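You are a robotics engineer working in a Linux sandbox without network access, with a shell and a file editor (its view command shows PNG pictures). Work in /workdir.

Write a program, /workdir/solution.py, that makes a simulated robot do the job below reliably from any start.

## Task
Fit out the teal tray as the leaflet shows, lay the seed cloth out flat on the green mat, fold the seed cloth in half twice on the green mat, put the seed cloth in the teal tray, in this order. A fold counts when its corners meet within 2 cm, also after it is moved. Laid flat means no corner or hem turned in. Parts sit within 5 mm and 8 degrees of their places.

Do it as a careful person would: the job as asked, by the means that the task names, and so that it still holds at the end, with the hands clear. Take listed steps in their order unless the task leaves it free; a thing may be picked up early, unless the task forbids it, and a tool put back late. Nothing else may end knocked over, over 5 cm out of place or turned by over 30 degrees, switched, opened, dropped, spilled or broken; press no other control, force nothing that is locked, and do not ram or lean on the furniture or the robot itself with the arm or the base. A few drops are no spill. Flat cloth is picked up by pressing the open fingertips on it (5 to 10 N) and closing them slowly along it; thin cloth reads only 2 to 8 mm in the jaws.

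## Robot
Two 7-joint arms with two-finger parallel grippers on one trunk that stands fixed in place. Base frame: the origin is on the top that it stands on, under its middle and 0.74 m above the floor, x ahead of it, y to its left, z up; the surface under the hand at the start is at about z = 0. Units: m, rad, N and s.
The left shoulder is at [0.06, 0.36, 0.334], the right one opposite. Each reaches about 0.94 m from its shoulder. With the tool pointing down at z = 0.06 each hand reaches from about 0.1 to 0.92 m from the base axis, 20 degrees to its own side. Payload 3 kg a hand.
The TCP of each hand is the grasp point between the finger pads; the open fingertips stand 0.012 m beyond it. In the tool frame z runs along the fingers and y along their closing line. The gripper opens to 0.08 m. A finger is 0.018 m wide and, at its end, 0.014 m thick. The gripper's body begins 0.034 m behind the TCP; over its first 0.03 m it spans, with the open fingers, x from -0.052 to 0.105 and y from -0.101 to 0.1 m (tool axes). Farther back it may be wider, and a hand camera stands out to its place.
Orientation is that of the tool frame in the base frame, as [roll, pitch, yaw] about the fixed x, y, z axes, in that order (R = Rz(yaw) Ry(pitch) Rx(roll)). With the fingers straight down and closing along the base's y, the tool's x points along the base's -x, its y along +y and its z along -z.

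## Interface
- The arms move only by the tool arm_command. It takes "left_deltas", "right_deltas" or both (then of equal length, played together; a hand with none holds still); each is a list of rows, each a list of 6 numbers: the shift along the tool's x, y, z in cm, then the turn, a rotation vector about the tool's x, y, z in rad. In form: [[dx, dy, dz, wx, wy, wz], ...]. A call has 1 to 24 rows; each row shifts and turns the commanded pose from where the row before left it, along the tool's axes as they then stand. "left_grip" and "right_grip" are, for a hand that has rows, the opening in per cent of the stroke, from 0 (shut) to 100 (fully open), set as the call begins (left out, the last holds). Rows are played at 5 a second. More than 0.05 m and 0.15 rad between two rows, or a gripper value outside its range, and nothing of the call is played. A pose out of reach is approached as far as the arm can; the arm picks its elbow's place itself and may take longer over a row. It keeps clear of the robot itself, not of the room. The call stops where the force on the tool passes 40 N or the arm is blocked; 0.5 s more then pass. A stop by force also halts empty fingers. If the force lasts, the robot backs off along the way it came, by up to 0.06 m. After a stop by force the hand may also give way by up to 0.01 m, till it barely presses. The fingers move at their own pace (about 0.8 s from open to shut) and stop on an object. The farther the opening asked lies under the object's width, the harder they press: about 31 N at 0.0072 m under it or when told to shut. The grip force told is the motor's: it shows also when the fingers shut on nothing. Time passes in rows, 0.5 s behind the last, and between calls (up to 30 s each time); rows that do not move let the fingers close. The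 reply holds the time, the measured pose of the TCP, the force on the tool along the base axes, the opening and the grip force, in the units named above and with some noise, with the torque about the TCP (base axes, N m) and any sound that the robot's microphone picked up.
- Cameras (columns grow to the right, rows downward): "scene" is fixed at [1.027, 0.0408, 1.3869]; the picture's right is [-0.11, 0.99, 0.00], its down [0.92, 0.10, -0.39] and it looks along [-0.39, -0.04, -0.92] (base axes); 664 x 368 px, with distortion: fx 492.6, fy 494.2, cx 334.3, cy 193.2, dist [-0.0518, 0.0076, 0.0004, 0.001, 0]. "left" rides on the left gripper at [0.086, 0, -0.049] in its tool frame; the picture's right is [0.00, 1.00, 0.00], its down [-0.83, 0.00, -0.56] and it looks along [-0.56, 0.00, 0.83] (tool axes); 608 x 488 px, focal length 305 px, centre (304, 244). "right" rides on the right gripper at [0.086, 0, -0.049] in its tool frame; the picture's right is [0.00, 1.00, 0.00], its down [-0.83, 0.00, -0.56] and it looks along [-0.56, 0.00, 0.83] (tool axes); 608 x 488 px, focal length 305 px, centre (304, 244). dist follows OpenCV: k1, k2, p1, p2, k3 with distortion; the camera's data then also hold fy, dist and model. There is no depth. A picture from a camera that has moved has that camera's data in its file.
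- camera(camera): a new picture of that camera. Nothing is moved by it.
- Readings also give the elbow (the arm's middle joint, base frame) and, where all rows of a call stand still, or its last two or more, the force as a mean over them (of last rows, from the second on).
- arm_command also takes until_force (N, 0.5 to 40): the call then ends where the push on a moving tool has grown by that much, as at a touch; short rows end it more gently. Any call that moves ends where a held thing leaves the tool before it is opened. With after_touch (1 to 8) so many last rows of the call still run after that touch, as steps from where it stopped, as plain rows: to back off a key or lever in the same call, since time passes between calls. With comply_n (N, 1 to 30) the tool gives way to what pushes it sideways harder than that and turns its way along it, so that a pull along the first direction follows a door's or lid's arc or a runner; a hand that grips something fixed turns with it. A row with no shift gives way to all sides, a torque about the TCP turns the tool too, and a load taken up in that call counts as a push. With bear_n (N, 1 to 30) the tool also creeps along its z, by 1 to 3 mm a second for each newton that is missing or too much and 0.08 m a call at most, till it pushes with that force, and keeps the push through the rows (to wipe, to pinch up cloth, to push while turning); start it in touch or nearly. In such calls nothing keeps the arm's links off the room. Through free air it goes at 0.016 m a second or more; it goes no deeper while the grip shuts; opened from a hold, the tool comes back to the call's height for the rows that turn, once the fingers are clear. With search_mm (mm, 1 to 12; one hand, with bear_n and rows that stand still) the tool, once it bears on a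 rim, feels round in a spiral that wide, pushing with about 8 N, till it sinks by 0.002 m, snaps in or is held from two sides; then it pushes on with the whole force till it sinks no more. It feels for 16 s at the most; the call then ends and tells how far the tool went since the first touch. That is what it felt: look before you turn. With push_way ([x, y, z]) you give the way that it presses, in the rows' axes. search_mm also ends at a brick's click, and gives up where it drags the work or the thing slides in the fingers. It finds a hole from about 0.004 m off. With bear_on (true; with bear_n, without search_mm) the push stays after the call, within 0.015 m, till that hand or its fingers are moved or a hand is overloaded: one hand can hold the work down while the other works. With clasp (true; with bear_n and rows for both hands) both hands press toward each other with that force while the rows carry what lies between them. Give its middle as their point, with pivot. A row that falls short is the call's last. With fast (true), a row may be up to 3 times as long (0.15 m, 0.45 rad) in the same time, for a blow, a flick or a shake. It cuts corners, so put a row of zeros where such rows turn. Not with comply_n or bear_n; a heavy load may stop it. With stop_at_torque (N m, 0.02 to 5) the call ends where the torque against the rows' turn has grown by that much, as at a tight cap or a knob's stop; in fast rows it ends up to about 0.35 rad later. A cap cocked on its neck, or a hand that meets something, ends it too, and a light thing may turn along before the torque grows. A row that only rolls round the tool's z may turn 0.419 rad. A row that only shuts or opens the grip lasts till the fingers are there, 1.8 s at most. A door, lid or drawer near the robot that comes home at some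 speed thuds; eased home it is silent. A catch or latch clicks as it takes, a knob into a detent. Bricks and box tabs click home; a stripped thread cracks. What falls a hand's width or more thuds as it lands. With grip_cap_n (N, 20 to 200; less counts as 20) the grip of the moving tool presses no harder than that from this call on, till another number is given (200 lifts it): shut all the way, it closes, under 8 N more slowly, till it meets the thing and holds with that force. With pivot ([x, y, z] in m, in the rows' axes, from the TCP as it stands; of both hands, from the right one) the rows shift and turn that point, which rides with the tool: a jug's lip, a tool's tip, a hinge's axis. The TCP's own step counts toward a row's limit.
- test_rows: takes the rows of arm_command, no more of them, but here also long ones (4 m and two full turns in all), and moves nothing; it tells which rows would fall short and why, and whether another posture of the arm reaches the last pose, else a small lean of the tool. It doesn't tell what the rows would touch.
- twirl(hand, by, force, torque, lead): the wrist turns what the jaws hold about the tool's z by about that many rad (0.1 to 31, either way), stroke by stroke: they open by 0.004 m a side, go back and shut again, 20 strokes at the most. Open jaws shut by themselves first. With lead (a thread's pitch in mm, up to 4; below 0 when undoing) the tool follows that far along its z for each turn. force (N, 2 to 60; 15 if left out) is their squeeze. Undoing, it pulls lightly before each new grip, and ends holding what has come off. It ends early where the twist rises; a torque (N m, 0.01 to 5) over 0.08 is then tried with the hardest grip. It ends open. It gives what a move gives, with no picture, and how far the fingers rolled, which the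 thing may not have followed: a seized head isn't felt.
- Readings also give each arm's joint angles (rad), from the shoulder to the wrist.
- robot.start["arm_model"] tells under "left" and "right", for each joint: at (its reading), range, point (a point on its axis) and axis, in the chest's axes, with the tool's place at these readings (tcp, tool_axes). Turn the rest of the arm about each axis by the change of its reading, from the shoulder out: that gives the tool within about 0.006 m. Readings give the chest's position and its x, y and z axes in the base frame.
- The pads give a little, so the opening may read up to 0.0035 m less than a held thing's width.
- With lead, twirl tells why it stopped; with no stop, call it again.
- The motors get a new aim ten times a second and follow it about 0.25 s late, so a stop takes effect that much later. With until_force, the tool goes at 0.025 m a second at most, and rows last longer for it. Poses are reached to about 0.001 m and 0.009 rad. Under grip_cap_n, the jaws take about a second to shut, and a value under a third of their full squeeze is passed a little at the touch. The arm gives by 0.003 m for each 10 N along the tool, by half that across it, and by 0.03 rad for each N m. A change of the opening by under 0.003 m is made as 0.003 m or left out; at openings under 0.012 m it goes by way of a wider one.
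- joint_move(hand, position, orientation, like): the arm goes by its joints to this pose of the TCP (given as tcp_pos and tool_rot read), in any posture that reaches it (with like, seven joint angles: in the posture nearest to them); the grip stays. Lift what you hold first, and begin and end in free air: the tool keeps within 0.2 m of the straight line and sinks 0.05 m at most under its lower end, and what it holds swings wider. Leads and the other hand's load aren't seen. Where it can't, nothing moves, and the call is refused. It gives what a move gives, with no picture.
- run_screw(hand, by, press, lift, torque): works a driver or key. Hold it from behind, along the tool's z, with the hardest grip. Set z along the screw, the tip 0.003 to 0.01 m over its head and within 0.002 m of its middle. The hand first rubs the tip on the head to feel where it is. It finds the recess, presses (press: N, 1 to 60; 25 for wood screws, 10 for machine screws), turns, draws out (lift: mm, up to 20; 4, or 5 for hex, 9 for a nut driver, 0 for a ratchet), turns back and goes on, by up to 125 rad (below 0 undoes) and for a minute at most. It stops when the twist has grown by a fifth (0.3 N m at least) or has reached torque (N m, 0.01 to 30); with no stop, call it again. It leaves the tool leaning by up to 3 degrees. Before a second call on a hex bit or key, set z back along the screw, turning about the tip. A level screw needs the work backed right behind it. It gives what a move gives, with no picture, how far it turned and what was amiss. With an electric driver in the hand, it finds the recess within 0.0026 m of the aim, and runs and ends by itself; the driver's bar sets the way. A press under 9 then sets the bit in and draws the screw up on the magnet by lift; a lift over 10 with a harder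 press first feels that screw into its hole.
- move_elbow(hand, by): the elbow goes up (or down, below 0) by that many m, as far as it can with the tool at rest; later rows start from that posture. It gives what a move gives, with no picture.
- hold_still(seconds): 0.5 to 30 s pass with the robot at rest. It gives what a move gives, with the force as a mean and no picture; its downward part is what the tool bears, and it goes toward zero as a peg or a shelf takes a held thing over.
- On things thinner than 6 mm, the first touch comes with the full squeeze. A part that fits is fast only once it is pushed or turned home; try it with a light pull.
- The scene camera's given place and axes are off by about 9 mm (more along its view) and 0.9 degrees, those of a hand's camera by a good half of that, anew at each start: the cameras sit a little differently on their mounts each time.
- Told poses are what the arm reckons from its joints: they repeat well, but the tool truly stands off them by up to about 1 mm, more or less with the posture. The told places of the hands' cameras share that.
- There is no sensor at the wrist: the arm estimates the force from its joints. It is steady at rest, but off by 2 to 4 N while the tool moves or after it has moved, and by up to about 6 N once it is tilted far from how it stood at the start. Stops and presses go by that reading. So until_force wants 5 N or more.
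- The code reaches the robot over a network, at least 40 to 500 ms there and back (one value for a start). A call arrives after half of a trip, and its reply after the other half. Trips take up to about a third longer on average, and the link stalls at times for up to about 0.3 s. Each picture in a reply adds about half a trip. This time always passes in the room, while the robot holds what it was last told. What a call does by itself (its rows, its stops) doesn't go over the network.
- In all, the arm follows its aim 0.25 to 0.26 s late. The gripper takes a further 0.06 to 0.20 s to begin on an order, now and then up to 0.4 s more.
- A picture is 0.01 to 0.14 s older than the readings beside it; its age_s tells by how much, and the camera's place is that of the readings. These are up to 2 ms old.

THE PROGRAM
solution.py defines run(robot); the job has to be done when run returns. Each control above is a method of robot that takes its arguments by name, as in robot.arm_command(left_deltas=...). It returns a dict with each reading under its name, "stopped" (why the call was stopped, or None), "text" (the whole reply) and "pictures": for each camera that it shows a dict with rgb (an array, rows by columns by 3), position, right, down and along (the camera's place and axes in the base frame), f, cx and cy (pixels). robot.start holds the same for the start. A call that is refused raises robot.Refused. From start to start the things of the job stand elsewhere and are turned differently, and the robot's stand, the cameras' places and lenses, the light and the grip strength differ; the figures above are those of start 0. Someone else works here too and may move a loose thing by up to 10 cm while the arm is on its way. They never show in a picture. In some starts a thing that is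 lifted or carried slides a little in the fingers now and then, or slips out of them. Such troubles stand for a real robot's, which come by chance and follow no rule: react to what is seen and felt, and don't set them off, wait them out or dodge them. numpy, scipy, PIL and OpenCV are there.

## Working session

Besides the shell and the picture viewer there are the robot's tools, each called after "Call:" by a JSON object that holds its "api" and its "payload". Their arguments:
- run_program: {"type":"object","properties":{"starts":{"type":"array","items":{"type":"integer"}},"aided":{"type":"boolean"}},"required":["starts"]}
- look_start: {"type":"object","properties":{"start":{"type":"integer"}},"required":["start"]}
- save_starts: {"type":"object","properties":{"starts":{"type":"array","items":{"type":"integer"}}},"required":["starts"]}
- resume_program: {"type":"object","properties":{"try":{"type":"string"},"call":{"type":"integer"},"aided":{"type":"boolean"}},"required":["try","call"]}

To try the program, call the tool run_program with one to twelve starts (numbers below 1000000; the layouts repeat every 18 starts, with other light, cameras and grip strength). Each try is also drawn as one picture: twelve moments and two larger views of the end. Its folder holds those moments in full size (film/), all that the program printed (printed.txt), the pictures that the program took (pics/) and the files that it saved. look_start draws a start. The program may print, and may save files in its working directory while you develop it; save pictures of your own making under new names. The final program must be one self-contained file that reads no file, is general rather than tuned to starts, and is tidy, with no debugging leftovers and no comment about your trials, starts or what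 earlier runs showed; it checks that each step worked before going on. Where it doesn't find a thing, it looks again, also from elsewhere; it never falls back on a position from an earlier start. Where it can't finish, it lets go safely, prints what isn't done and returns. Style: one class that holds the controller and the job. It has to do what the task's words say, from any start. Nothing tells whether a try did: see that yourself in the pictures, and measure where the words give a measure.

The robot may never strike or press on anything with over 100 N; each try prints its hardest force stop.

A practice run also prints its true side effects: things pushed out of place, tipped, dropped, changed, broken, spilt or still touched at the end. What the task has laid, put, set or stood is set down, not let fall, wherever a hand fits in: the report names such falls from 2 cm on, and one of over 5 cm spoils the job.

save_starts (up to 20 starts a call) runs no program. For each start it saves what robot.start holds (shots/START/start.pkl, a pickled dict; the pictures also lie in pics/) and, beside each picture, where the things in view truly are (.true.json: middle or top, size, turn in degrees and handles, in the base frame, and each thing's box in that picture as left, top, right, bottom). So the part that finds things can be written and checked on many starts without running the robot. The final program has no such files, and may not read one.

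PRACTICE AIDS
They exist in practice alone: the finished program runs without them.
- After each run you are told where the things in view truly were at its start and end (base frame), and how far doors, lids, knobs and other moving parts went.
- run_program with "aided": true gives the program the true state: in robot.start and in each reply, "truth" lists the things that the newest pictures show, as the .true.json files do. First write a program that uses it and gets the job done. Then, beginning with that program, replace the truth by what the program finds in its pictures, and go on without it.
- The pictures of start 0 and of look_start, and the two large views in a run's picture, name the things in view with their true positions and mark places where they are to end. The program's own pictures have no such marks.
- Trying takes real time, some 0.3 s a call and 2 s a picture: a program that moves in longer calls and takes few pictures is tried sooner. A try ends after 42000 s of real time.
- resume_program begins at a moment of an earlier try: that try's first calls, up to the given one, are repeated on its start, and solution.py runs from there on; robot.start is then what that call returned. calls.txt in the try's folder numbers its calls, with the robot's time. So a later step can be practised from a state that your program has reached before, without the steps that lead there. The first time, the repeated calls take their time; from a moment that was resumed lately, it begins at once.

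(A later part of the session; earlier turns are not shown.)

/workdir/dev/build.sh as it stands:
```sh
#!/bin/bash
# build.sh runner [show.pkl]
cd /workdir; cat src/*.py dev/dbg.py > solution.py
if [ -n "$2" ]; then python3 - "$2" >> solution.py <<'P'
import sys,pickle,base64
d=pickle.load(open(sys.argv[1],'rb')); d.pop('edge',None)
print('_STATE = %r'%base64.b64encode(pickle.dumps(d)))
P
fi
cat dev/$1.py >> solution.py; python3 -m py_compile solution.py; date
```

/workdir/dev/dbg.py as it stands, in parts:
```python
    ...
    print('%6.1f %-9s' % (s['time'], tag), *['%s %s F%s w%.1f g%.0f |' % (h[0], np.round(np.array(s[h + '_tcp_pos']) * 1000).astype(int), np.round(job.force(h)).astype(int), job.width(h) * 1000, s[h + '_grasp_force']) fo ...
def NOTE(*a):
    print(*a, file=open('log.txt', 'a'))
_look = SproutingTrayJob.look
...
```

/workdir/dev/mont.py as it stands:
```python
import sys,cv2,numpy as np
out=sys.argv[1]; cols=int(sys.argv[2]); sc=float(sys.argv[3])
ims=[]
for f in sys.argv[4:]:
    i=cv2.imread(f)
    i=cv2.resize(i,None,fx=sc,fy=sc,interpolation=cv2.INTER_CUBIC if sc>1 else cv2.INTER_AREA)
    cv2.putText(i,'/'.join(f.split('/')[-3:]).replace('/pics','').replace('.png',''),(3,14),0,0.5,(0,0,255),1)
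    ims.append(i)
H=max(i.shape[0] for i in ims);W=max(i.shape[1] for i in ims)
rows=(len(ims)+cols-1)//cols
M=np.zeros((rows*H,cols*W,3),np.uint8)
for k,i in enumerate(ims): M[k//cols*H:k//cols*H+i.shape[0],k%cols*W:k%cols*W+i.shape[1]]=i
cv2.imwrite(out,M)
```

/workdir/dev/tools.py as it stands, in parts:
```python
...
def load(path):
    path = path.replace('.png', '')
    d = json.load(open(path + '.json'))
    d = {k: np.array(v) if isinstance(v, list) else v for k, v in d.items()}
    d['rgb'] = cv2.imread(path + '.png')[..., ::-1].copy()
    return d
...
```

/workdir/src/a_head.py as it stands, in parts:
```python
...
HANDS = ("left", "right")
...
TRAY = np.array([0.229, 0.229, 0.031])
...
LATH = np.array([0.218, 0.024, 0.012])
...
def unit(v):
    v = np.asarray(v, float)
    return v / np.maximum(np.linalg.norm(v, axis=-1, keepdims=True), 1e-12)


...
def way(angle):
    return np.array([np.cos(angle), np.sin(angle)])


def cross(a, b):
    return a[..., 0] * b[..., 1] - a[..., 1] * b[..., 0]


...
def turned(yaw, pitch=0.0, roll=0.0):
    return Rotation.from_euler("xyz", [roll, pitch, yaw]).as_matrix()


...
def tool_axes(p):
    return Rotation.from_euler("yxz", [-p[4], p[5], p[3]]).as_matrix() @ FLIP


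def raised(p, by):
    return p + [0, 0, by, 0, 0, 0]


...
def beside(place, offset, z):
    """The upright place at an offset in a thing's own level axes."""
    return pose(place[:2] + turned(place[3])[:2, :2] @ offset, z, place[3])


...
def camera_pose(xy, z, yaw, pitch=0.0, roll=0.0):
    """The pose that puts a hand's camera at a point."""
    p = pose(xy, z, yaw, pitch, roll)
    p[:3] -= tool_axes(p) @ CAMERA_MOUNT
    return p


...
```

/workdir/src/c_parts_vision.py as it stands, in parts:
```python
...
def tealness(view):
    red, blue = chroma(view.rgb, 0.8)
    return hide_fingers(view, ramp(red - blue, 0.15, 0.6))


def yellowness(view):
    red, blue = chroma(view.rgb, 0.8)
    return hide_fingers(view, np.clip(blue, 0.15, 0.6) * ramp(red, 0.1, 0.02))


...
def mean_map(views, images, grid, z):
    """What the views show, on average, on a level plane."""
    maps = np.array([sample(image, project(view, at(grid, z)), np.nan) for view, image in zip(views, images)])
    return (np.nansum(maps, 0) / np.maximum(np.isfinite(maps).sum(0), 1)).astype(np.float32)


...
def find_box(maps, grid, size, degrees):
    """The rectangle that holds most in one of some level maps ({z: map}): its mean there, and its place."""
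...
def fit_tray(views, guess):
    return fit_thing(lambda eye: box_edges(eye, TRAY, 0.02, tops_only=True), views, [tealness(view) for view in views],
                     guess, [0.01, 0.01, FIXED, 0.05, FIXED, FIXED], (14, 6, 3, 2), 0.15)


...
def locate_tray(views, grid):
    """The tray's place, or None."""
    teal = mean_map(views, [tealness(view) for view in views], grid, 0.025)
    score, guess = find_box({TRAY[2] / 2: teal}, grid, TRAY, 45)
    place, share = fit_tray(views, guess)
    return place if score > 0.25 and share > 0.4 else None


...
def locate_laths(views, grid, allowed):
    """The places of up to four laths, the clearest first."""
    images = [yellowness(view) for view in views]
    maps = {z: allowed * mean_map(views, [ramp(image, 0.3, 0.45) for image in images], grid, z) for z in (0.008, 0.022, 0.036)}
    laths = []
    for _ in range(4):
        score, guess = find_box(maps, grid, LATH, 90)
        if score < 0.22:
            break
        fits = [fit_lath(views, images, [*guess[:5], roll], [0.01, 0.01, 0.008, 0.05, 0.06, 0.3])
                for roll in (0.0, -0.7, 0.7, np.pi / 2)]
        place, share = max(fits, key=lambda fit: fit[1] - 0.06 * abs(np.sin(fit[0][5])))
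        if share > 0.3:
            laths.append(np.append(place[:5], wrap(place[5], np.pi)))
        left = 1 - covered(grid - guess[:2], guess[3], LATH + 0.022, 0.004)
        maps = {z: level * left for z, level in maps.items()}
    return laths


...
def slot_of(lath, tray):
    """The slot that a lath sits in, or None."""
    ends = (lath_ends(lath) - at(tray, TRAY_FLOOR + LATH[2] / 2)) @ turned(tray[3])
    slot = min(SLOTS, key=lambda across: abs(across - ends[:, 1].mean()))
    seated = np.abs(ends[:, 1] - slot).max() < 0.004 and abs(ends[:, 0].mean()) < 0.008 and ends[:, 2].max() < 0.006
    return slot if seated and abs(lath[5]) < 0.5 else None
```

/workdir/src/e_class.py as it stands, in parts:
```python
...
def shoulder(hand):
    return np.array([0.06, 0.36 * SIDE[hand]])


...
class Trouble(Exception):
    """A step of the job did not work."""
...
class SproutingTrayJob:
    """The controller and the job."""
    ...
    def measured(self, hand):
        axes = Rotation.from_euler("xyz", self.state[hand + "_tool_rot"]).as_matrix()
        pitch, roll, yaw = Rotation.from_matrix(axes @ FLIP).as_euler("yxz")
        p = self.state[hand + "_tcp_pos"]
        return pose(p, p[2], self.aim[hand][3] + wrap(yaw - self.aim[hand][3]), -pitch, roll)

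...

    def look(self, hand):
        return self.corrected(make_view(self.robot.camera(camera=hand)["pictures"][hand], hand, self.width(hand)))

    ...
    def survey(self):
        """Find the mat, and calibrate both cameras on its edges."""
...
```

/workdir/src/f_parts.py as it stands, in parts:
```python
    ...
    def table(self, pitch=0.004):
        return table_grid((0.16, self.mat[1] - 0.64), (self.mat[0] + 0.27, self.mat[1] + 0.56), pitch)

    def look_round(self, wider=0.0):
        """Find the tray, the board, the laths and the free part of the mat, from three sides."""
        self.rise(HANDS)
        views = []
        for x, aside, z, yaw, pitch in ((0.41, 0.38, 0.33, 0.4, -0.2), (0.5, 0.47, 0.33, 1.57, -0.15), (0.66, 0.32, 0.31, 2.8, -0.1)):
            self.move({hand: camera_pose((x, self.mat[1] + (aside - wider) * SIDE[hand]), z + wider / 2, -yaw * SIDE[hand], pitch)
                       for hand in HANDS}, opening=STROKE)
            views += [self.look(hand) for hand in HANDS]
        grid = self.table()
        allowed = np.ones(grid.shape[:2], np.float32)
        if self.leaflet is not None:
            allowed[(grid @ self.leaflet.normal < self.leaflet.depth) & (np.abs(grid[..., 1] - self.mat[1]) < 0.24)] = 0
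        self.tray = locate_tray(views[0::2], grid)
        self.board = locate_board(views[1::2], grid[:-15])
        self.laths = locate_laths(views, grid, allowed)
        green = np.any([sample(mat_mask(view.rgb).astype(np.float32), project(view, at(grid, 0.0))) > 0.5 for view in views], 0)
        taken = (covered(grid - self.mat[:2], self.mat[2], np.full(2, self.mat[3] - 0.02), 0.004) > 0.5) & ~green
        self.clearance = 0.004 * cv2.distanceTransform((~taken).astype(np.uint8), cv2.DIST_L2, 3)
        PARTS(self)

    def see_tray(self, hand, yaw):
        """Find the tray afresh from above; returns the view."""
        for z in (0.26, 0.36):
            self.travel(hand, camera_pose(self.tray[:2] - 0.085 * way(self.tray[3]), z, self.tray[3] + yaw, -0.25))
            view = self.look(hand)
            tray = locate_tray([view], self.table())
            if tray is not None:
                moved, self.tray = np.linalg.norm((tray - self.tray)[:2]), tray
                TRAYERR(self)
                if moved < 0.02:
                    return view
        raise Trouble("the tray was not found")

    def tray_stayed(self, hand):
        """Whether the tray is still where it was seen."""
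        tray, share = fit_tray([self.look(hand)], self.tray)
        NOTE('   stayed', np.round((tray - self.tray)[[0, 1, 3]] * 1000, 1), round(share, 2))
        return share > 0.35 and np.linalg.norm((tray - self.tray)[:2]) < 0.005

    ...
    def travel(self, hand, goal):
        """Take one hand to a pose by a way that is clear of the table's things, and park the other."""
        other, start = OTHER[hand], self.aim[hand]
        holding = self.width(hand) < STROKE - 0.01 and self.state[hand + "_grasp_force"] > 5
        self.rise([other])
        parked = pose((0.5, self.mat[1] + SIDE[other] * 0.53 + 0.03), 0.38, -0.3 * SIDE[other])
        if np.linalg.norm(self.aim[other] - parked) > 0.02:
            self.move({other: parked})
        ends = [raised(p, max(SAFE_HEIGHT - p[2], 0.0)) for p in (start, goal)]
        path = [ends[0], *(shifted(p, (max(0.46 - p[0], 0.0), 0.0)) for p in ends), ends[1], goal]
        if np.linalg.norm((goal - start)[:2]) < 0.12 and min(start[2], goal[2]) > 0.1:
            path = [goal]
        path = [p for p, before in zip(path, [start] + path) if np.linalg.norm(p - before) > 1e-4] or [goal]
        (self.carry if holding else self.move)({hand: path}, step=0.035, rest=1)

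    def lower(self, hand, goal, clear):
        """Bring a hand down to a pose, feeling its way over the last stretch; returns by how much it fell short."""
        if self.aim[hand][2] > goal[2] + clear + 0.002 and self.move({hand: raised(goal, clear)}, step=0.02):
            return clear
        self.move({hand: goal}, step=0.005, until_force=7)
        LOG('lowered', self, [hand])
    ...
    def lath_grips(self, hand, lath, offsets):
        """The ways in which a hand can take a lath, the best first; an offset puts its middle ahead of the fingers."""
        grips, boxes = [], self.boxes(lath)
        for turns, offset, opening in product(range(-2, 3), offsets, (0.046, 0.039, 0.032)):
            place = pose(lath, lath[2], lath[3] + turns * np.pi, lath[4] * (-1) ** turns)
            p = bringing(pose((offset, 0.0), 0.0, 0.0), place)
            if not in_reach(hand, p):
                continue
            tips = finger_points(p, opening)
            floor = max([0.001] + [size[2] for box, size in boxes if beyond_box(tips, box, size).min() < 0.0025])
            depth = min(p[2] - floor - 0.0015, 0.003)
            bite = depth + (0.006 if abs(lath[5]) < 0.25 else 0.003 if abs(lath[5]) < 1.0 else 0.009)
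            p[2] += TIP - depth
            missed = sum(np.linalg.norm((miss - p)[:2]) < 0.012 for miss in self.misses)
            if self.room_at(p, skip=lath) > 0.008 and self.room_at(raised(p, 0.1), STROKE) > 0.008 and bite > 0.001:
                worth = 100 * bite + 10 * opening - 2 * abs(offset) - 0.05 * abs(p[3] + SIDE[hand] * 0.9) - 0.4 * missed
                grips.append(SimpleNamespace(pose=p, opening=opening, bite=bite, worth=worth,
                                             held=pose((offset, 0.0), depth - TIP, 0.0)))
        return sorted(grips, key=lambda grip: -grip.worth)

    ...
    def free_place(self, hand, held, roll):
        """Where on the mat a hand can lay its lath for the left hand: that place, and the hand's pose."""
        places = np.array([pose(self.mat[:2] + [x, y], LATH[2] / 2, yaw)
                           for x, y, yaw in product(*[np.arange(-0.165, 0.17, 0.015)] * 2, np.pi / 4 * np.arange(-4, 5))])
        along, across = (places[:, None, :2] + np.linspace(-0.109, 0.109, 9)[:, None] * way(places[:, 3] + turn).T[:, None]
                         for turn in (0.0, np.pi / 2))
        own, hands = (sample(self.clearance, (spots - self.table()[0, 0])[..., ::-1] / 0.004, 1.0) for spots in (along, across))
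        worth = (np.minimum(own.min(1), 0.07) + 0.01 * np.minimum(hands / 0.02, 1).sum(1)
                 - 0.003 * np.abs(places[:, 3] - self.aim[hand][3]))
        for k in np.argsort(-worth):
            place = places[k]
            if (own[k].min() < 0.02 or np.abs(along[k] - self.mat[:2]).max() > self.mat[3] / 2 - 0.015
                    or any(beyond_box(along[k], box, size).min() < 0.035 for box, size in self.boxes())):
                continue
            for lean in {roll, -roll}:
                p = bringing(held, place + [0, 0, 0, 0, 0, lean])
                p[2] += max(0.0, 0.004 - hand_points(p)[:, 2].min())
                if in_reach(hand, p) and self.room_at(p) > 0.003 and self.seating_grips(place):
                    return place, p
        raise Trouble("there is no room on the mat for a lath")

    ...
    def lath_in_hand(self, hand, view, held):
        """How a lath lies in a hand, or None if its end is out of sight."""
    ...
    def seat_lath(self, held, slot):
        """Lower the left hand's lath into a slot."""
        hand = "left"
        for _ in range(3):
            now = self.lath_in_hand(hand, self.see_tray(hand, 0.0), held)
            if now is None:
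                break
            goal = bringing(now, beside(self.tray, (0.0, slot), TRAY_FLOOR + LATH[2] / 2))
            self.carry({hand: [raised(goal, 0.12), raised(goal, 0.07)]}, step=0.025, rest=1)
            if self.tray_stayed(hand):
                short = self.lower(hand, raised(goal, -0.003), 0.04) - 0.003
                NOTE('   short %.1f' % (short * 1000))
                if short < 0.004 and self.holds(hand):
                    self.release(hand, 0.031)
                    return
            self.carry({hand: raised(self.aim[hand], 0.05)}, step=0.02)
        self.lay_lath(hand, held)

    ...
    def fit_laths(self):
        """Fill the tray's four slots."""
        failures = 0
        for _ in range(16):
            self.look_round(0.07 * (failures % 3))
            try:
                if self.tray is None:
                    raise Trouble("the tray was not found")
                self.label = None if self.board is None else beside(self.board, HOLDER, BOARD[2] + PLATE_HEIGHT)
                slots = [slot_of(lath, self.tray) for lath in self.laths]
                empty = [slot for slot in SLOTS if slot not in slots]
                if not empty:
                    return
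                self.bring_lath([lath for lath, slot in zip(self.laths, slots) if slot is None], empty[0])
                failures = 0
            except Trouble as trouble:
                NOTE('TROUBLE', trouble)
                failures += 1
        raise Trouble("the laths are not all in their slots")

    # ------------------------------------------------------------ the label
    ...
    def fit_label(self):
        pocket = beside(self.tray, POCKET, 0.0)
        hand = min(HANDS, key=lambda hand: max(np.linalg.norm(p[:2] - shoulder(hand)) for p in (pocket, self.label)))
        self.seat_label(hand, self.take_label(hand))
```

```bash
cd /workdir; ls runs/031_start0/film; P=runs/031_start0; python3 dev/mont.py v/a.png 2 0.9 $(ls $P/film/* | tail -4)
```

```text
00_0s.png
01_33s.png
02_57s.png
03_85s.png
04_113s.png
05_144s.png
06_182s.png
07_230s.png
08_292s.png
09_383s.png
10_478s.png
11_581s.png
```

View /workdir/v/a.png

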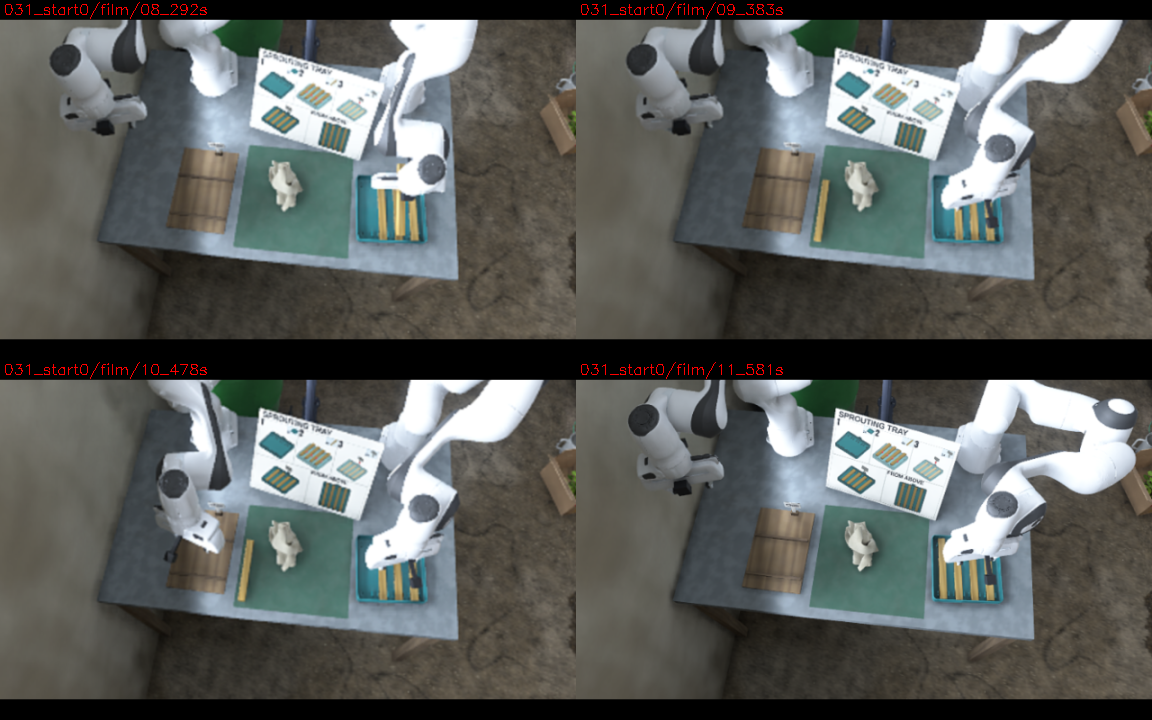

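```bash
cd /workdir; python3 - <<'P'
import re
def sub(f, a, b):
    s = open(f).read(); assert s.count(a) == 1, (f, a, s.count(a)); open(f, 'w').write(s.replace(a, b))
c, e, f = 'src/c_parts_vision.py', 'src/e_class.py', 'src/f_parts.py'
sub(c, '''    teal = mean_map(views, [tealness(view) for view in views], grid, 0.025)
    score, guess = find_box({TRAY[2] / 2: teal}, grid, TRAY, 45)
    place, share = fit_tray(views, guess)
    return place if score > 0.25 and share > 0.4 else None''',
'''    votes = [np.where(yellowness(view) > 0.3, np.nan, 2 * tealness(view) - 1) for view in views]
    score, guess = find_box({TRAY[2] / 2: mean_map(views, votes, grid, 0.025)}, grid, TRAY, 45)
    place, share = fit_tray(views, guess)
    return place if score > 0.2 and share > 0.4 else None''')
sub(c, '''        if share > 0.3:
            laths.append''', '''        if share > 0.3:
            place[2] = max(place[2] + 0.001, np.abs(turned(*place[3:])[2, 1:]) @ LATH[1:] / 2)
            laths.append''')
sub(c, "ends[:, 2].max() < 0.006", "ends[:, 2].max() < 0.007")
sub(e, '''    def look(self, hand):''', '''    def raise_elbows(self):
        """Bring elbows that have swung aside back up over their arms."""
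        for hand in HANDS:
            arm = self.aim[hand][:2] - 0.3 * tool_axes(self.aim[hand])[:2, 2] - shoulder(hand)
            if abs(cross(unit(arm), self.state[hand + "_elbow"][:2] - shoulder(hand))) > 0.1:
                self.state = self.robot.move_elbow(hand=hand, by=0.3)

    def look(self, hand):''')
sub(f, '''            views += [self.look(hand) for hand in HANDS]
        grid = self.table()''', '''            views += [self.look(hand) for hand in HANDS]
            self.raise_elbows()
        grid = self.table()''')
sub(f, '''    def see_tray(self, hand, yaw):
        """Find the tray afresh from above; returns the view."""
        for z in (0.26, 0.36):
            self.travel(hand, camera_pose(self.tray[:2] - 0.085 * way(self.tray[3]), z, self.tray[3] + yaw, -0.25))''',
'''    def see_tray(self, hand, aside):
        """Find the tray afresh, from above and so far to its left; returns the view."""
        for z in (0.27, 0.37, 0.3):
            self.travel(hand, camera_pose(beside(self.tray, (-0.06, aside), 0.0), z, self.tray[3], -0.25))''')
sub(f, "np.linalg.norm((tray - self.tray)[:2]) < 0.005", "np.linalg.norm((tray - self.tray)[:2]) < 0.008")
sub(f, "self.lath_in_hand(hand, self.see_tray(hand, 0.0), held)", "self.lath_in_hand(hand, self.see_tray(hand, -0.175), held)")
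sub(f, '''        (self.carry if holding else self.move)({hand: path}, step=0.035, rest=1)
''', '''        (self.carry if holding else self.move)({hand: path}, step=0.035, rest=1)
        if np.linalg.norm(self.aim[hand] - goal) > 0.004:
            self.raise_elbows()
            self.move({hand: [raised(self.aim[hand], max(ends[1][2] - self.aim[hand][2], 0.0)), ends[1], goal]}, step=0.025, rest=1)
        if np.linalg.norm(self.aim[hand] - goal) > 0.004:
            raise Trouble("the " + hand + " hand could not get to its place")
''')
sub(f, "and bite > 0.001:", "and bite > -0.001:")
sub(f, '''                 - 0.003 * np.abs(places[:, 3] - self.aim[hand][3]))''', '''                 - 0.003 * np.abs(places[:, 3] - self.aim[hand][3]) - 0.1 * np.abs(places[:, 1] - self.mat[1] - 0.08))''')
sub(f, '''                failures += 1
        raise''', '''                failures += 1
                if failures > GIVE_UP: raise
        raise''')
sub('dev/dbg.py', '''def NOTE(*a):
    print(*a, file=open('log.txt', 'a'))''', '''GIVE_UP = 2
def NOTE(*a, **k):
    print(*a, file=open('log.txt', 'a'), **k)
_move = SproutingTrayJob.move
def move(self, paths, **k):
    goal = {h: np.atleast_2d(p)[-1].copy() for h, p in paths.items()}
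    r = _move(self, paths, **k)
    for h in paths:
        off = np.linalg.norm((self.measured(h) - goal[h])[:3])
        if (r or off > 0.008) and 'until_force' not in k and 'bear_n' not in k:
            NOTE('%6.1f SHORT' % self.state['time'], h, np.round(goal[h], 3), 'off %.0f' % (off * 1000), np.round(self.state[h + '_joint angles'], 2), self.state[h + '_elbow'], (r or self.state['text'])[:200].replace('\\n', ' '))
    return r
SproutingTrayJob.move = move
_elb = SproutingTrayJob.raise_elbows
def raise_elbows(self):
    e = {h: np.array(self.state[h + '_elbow']) for h in HANDS}
    _elb(self)
    for h in HANDS:
        if np.linalg.norm(e[h] - self.state[h + '_elbow']) > 0.01: NOTE('   elbow', h, np.round(e[h], 2), np.round(self.state[h + '_elbow'], 2), np.round(self.state[h + '_joint angles'], 2))
SproutingTrayJob.raise_elbows = raise_elbows''')
P
sed -n 1,22p dev/t_parts.py; python3 -c "
import pickle;d=pickle.load(open('shots/0/start.pkl','rb'));print(d.keys());print(type(d['left_elbow']), d['arm_model']['left'])"
```

```text
import sys,time; sys.path.insert(0,'/workdir/dev')
from tools import *
g=source(); globals().update({k:v for k,v in g.items() if not k.startswith('__')})
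def T(d,name): return [t for t in d['truth'] if t['name']==name and 'centre' in t]
for n in map(int,sys.argv[1:]):
    d=views(n); m=d['mat']; V=d['views']
    grid=table_grid((0.2,m[1]-0.64),(0.78,m[1]+0.56),0.004)
    t0=time.time()
    tt=[t for t in d['truth'] if t['name']=='teal tray' and 'top' in t][0]
    out=[]
    for ks in ((4,),(0,2,4),(2,),(0,)):
        p=locate_tray([V[k] for k in ks],grid)
        out.append(None if p is None else np.round([*(p[:2]-tt['top'][:2])*1000,np.degrees(p[3])+90-tt['yaw']],1).tolist())
    R=[V[k] for k in (1,3,5)]
    b=locate_board(R,grid); tb=T(d,'parts board')[0]
    print(n,'tray',out,'board',np.round([*(b[:2]-tb['centre'][:2])*1000,np.degrees(b[3])+90-tb['yaw']],1))
    L=T(d,'bamboo lath')
    for p,share,score in locate_laths(R,grid,grid[...,1]<m[1]):
        t=min(L,key=lambda t:np.linalg.norm(p[:3]-t['centre']))
        e=(p[:3]-t['centre'])@turned(p[3])*1000
        print('    ',np.round(e,1),'yaw %.1f'%np.degrees(wrap(p[3]-np.radians(t['yaw']-90),np.pi)),'pitch %.0f roll %.0f true %d'%(*np.degrees(p[4:]),t['tilt']),'share %.2f score %.2f'%(share,score))
    print('   t %.1f'%(time.time()-t0))
dict_keys(['stopped', 'text', 'time', 'left_tcp_pos', 'left_tool_rot', 'left_force', 'left_torque', 'left_gripper_width', 'left_grasp_force', 'left_joint angles', 'left_elbow', 'right_tcp_pos', 'right_tool_rot', 'right_force', 'right_torque', 'right_gripper_width', 'right_grasp_force', 'right_joint angles', 'right_elbow', 'chest position', 'chest axes', 'pictures', 'arm_model'])
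<class 'list'> {'at': [0.23108, -0.07487, 0.08482, 2.36178, 0.00855, 0.85399, 0.30962], 'range': [[-2.86234, 2.86234], [-1.72788, 1.72788], [-2.86234, 2.86234], [0.10472, 3.03687], [-2.86234, 2.86234], [-0.57596, 3.12414], [-3.64774, 2.07694]], 'point': [[0.06, 0.36, 0.0], [0.06, 0.36, 0.0], [0.037, 0.3654, 0.3151], [0.1152, 0.3398, 0.3213], [0.4423, 0.2342, 0.1314], [0.4423, 0.2342, 0.1314], [0.5262, 0.2074, 0.0244]], 'axis': [[0.0, 0.0, -1.0], [0.229, 0.9734, 0.0], [0.0728, -0.0171, -0.9972], [0.3105, 0.9506, 0.0063], [-0.7182, 0.2302, 0.6567], [0.3052, 0.9523, -0.0001], [-0.0003, 0.0002, 1.0]], 'slides': [False, False, False, False, False, False, False], 'tcp': [0.5262, 0.2073, -0.0756], 'tool_axes': [[-1.0, 0.0005, -0.0003], [0.0005, 1.0, -0.0002], [0.0003, -0.0002, -1.0]]}
```

```bash
cd /workdir; cat > dev/r_parts.py <<'E'

def run(robot):
    job = SproutingTrayJob(robot)
    job.survey()
    try:
        job.fit_laths()
        NOTE('LATHS DONE')
        job.fit_label()
    except Trouble as e:
        print(e); NOTE('TROUBLE', e)
    job.travel('left', camera_pose(job.tray[:2] + [0.13, 0], 0.3, -2.9, -0.1)); job.look('left')
    for t in job._truth or []:
        if 'label' in t['name']: NOTE(t)
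E
dev/build.sh r_parts
```

```text
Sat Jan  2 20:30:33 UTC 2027
```

Call:
{"api": "run_program", "payload": {"starts": [0,3,4,5,7,10], "aided": true}}

```text
start 0: the program ran to its end; ended at 1190 s after 775 calls; force stops 0; side effects: none; picture: runs/032_start0/film.png
truly, at the start (base frame, m): teal tray middle [0.513, 0.325, 0.016], turned 94.0 degrees; bamboo lath middle [0.463, -0.451, 0.012], turned 130.0 degrees; bamboo lath middle [0.539, -0.345, 0.022], turned 89.0 degrees; bamboo lath middle [0.54, -0.291, 0.022], turned 89.0 degrees; bamboo lath middle [0.484, -0.207, 0.01], turned -92.0 degrees; seed cloth middle [0.461, -0.041, 0.025], its own corners [[0.562, -0.03, 0.008], [0.491, -0.025, 0.001], [0.372, -0.034, 0.001], [0.482, -0.079, 0.03]], 14% lying open; green mat top [0.51, 0.005, 0.0], turned 90.0 degrees; teal tray top [0.519, 0.325, 0.016], turned 94.0 degrees; parts board middle [0.51, -0.318, 0.014], turned 89.0 degrees; leaflet middle [0.202, 0.034, 0.133], turned 77.0 degrees
truly, at the end (base frame, m): teal tray middle [0.506, 0.321, 0.016], turned 93.0 degrees; bamboo lath middle [0.511, 0.295, 0.01], turned 93.0 degrees; bamboo lath middle [0.51, 0.347, 0.01], turned 93.0 degrees; bamboo lath middle [0.506, 0.399, 0.01], turned 93.0 degrees; bamboo lath middle [0.516, 0.24, 0.014], turned -86.0 degrees; white seed label middle [0.372, -0.285, 0.049], turned 89.0 degrees; seed cloth middle [0.461, -0.041, 0.025], its own corners [[0.562, -0.03, 0.008], [0.491, -0.025, 0.001], [0.372, -0.034, 0.001], [0.482, -0.079, 0.03]], 14% lying open; green mat top [0.51, 0.005, 0.0], turned 90.0 degrees; teal tray top [0.512, 0.321, 0.016], turned 93.0 degrees; parts board middle [0.51, -0.318, 0.014], turned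 89.0 degrees
the laths are not all in their slots

start 3: the program ran to its end; ended at 1220 s after 758 calls; force stops 1, the hardest at 40 N; side effects: none; picture: runs/032_start3/film.png
truly, at the start (base frame, m): teal tray middle [0.552, 0.326, 0.016], turned 78.0 degrees; bamboo lath middle [0.406, -0.376, 0.018], turned 65.0 degrees; bamboo lath middle [0.549, -0.34, 0.022], turned 79.0 degrees; bamboo lath middle [0.559, -0.287, 0.022], turned 79.0 degrees; bamboo lath middle [0.586, -0.208, 0.015], turned -88.0 degrees; white seed label middle [0.393, -0.252, 0.049], turned 79.0 degrees; seed cloth middle [0.453, -0.013, 0.026], its own corners [[0.55, 0.013, 0.021], [0.487, 0.009, 0.001], [0.355, -0.012, 0.001], [0.481, -0.047, 0.016]], 15% lying open; green mat top [0.51, 0.005, 0.0], turned 90.0 degrees; teal tray top [0.559, 0.324, 0.016], turned 78.0 degrees; parts board middle [0.524, -0.308, 0.014], turned 79.0 degrees
truly, at the end (base frame, m): teal tray middle [0.544, 0.326, 0.016], turned 78.0 degrees; bamboo lath middle [0.542, 0.3, 0.01], turned 77.0 degrees; bamboo lath middle [0.556, 0.111, 0.006], turned 90.0 degrees; bamboo lath middle [0.553, 0.35, 0.01], turned 78.0 degrees; bamboo lath middle [0.565, 0.402, 0.01], turned -102.0 degrees; white seed label middle [0.393, -0.252, 0.049], turned 79.0 degrees; seed cloth middle [0.453, -0.013, 0.026], its own corners [[0.55, 0.013, 0.021], [0.487, 0.009, 0.001], [0.355, -0.012, 0.001], [0.482, -0.047, 0.016]], 15% lying open; green mat top [0.51, 0.005, 0.0], turned 90.0 degrees; teal tray top [0.55, 0.324, 0.016], turned 78.0 degrees; parts board middle [0.524, -0.308, 0.014], turned 79.0 degrees
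the laths are not all in their slots

start 4: the program ran to its end; ended at 1357 s after 685 calls; force stops 0; side effects: none; picture: runs/032_start4/film.png
truly, at the start (base frame, m): teal tray middle [0.522, 0.372, 0.016], turned 94.0 degrees; bamboo lath middle [0.356, -0.233, 0.006], turned 4.0 degrees; bamboo lath middle [0.56, -0.287, 0.022], turned 90.0 degrees; bamboo lath middle [0.56, -0.233, 0.022], turned 90.0 degrees; bamboo lath middle [0.577, -0.146, 0.012], turned 175.0 degrees; white seed label middle [0.391, -0.23, 0.049], turned 90.0 degrees; seed cloth middle [0.447, 0.104, 0.026], its own corners [[0.55, 0.122, 0.013], [0.466, 0.117, 0.001], [0.357, 0.12, 0.001], [0.464, 0.063, 0.04]], 15% lying open; green mat top [0.51, 0.055, 0.0], turned 90.0 degrees; teal tray top [0.528, 0.372, 0.016], turned 94.0 degrees; parts board middle [0.53, -0.26, 0.014], turned 90.0 degrees
truly, at the end (base frame, m): teal tray middle [0.522, 0.368, 0.016], turned 94.0 degrees; bamboo lath middle [0.356, -0.233, 0.006], turned 4.0 degrees; bamboo lath middle [0.569, -0.021, 0.006], turned -90.0 degrees; bamboo lath middle [0.523, 0.446, 0.01], turned -86.0 degrees; bamboo lath middle [0.527, 0.394, 0.01], turned 95.0 degrees; white seed label middle [0.391, -0.23, 0.049], turned 90.0 degrees; seed cloth middle [0.447, 0.104, 0.026], its own corners [[0.55, 0.122, 0.013], [0.466, 0.117, 0.001], [0.357, 0.12, 0.001], [0.464, 0.063, 0.04]], 15% lying open; green mat top [0.51, 0.055, 0.0], turned 90.0 degrees; teal tray top [0.529, 0.369, 0.016], turned 94.0 degrees; parts board middle [0.53, -0.26, 0.014], turned 90.0 degrees
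the laths are not all in their slots

start 5: the program ran to its end; ended at 433 s after 271 calls; force stops 0; side effects: none; picture: runs/032_start5/film.png
truly, at the start (base frame, m): teal tray middle [0.509, 0.225, 0.016], turned 83.0 degrees; bamboo lath middle [0.424, -0.535, 0.011], turned 61.0 degrees; bamboo lath middle [0.519, -0.441, 0.022], turned 84.0 degrees; bamboo lath middle [0.525, -0.387, 0.022], turned 84.0 degrees; bamboo lath middle [0.422, -0.312, 0.019], turned -98.0 degrees; white seed label middle [0.357, -0.366, 0.049], turned 84.0 degrees; seed cloth middle [0.474, -0.092, 0.021], its own corners [[0.575, -0.084, 0.012], [0.502, -0.07, 0.001], [0.387, -0.08, 0.001], [0.489, -0.13, 0.001]], 17% lying open; green mat top [0.51, -0.095, 0.0], turned 90.0 degrees; teal tray top [0.515, 0.224, 0.016], turned 83.0 degrees; parts board middle [0.492, -0.411, 0.014], turned 84.0 degrees
truly, at the end (base frame, m): teal tray middle [0.507, 0.221, 0.016], turned 83.0 degrees; bamboo lath middle [0.502, 0.143, 0.01], turned -97.0 degrees; bamboo lath middle [0.508, 0.194, 0.01], turned -97.0 degrees; bamboo lath middle [0.514, 0.245, 0.01], turned -97.0 degrees; bamboo lath middle [0.522, 0.297, 0.01], turned 83.0 degrees; white seed label middle [0.357, -0.366, 0.049], turned 84.0 degrees; seed cloth middle [0.474, -0.092, 0.021], its own corners [[0.575, -0.084, 0.012], [0.502, -0.07, 0.001], [0.387, -0.08, 0.001], [0.489, -0.13, 0.001]], 17% lying open; green mat top [0.51, -0.095, 0.0], turned 90.0 degrees; teal tray top [0.513, 0.22, 0.016], turned 83.0 degrees; parts board middle [0.492, -0.411, 0.014], turned 84.0 degrees
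the right hand could not get to its place

start 7: the program ran to its end; ended at 1332 s after 811 calls; force stops 4, the hardest at 40 N; side effects: none; picture: runs/032_start7/film.png
truly, at the start (base frame, m): teal tray middle [0.508, 0.233, 0.016], turned 88.0 degrees; bamboo lath middle [0.456, -0.515, 0.018], turned 108.0 degrees; bamboo lath middle [0.548, -0.435, 0.022], turned 89.0 degrees; bamboo lath middle [0.549, -0.381, 0.022], turned 89.0 degrees; bamboo lath middle [0.512, -0.314, 0.022], turned 94.0 degrees; white seed label middle [0.381, -0.374, 0.049], turned 89.0 degrees; seed cloth middle [0.515, -0.073, 0.024], its own corners [[0.618, -0.055, 0.026], [0.548, -0.05, 0.001], [0.447, -0.044, 0.001], [0.551, -0.106, 0.001]], 15% lying open; green mat top [0.51, -0.095, 0.0], turned 90.0 degrees; teal tray top [0.515, 0.232, 0.016], turned 88.0 degrees; parts board middle [0.519, -0.408, 0.014], turned 89.0 degrees; leaflet middle [0.195, -0.077, 0.133], turned 90.0 degrees
truly, at the end (base frame, m): teal tray middle [0.507, 0.231, 0.016], turned 88.0 degrees; bamboo lath middle [0.456, -0.515, 0.018], turned 108.0 degrees; bamboo lath middle [0.448, 0.069, 0.006], turned -90.0 degrees; bamboo lath middle [0.516, 0.31, 0.01], turned 88.0 degrees; bamboo lath middle [0.514, 0.258, 0.01], turned 88.0 degrees; white seed label middle [0.381, -0.374, 0.049], turned 89.0 degrees; seed cloth middle [0.515, -0.076, 0.016], its own corners [[0.615, -0.057, 0.022], [0.548, -0.049, 0.001], [0.428, -0.047, 0.001], [0.533, -0.121, 0.002]], 16% lying open; green mat top [0.51, -0.095, 0.0], turned 90.0 degrees; teal tray top [0.514, 0.231, 0.016], turned 88.0 degrees; parts board middle [0.519, -0.408, 0.014], turned 89.0 degrees
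the laths are not all in their slots

start 10: the program ran to its end; ended at 1028 s after 568 calls; force stops 0; side effects: none; picture: runs/032_start10/film.png
truly, at the start (base frame, m): teal tray middle [0.533, 0.38, 0.016], turned 90.0 degrees; bamboo lath middle [0.497, -0.38, 0.006], turned -90.0 degrees; bamboo lath middle [0.56, -0.287, 0.022], turned 90.0 degrees; bamboo lath middle [0.56, -0.233, 0.022], turned 90.0 degrees; bamboo lath middle [0.326, -0.303, 0.006], turned -13.0 degrees; white seed label middle [0.391, -0.23, 0.049], turned 90.0 degrees; seed cloth middle [0.478, 0.079, 0.027], its own corners [[0.579, 0.058, 0.011], [0.503, 0.089, 0.001], [0.398, 0.093, 0.001], [0.481, 0.034, 0.029]], 14% lying open; teal tray top [0.54, 0.38, 0.016], turned 90.0 degrees; parts board middle [0.53, -0.26, 0.014], turned 90.0 degrees
truly, at the end (base frame, m): teal tray middle [0.533, 0.373, 0.016], turned 91.0 degrees; bamboo lath middle [0.538, 0.291, 0.014], turned 91.0 degrees; bamboo lath middle [0.538, 0.4, 0.01], turned -89.0 degrees; bamboo lath middle [0.539, 0.452, 0.01], turned 91.0 degrees; bamboo lath middle [0.54, 0.346, 0.01], turned 91.0 degrees; white seed label middle [0.391, -0.23, 0.049], turned 90.0 degrees; seed cloth middle [0.478, 0.079, 0.027], its own corners [[0.579, 0.058, 0.011], [0.503, 0.089, 0.001], [0.398, 0.093, 0.001], [0.481, 0.034, 0.029]], 14% lying open; green mat top [0.51, 0.055, 0.0], turned 90.0 degrees; teal tray top [0.54, 0.373, 0.016], turned 91.0 degrees; parts board middle [0.53, -0.26, 0.014], turned 90.0 degrees
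no loose lath can be reached
```

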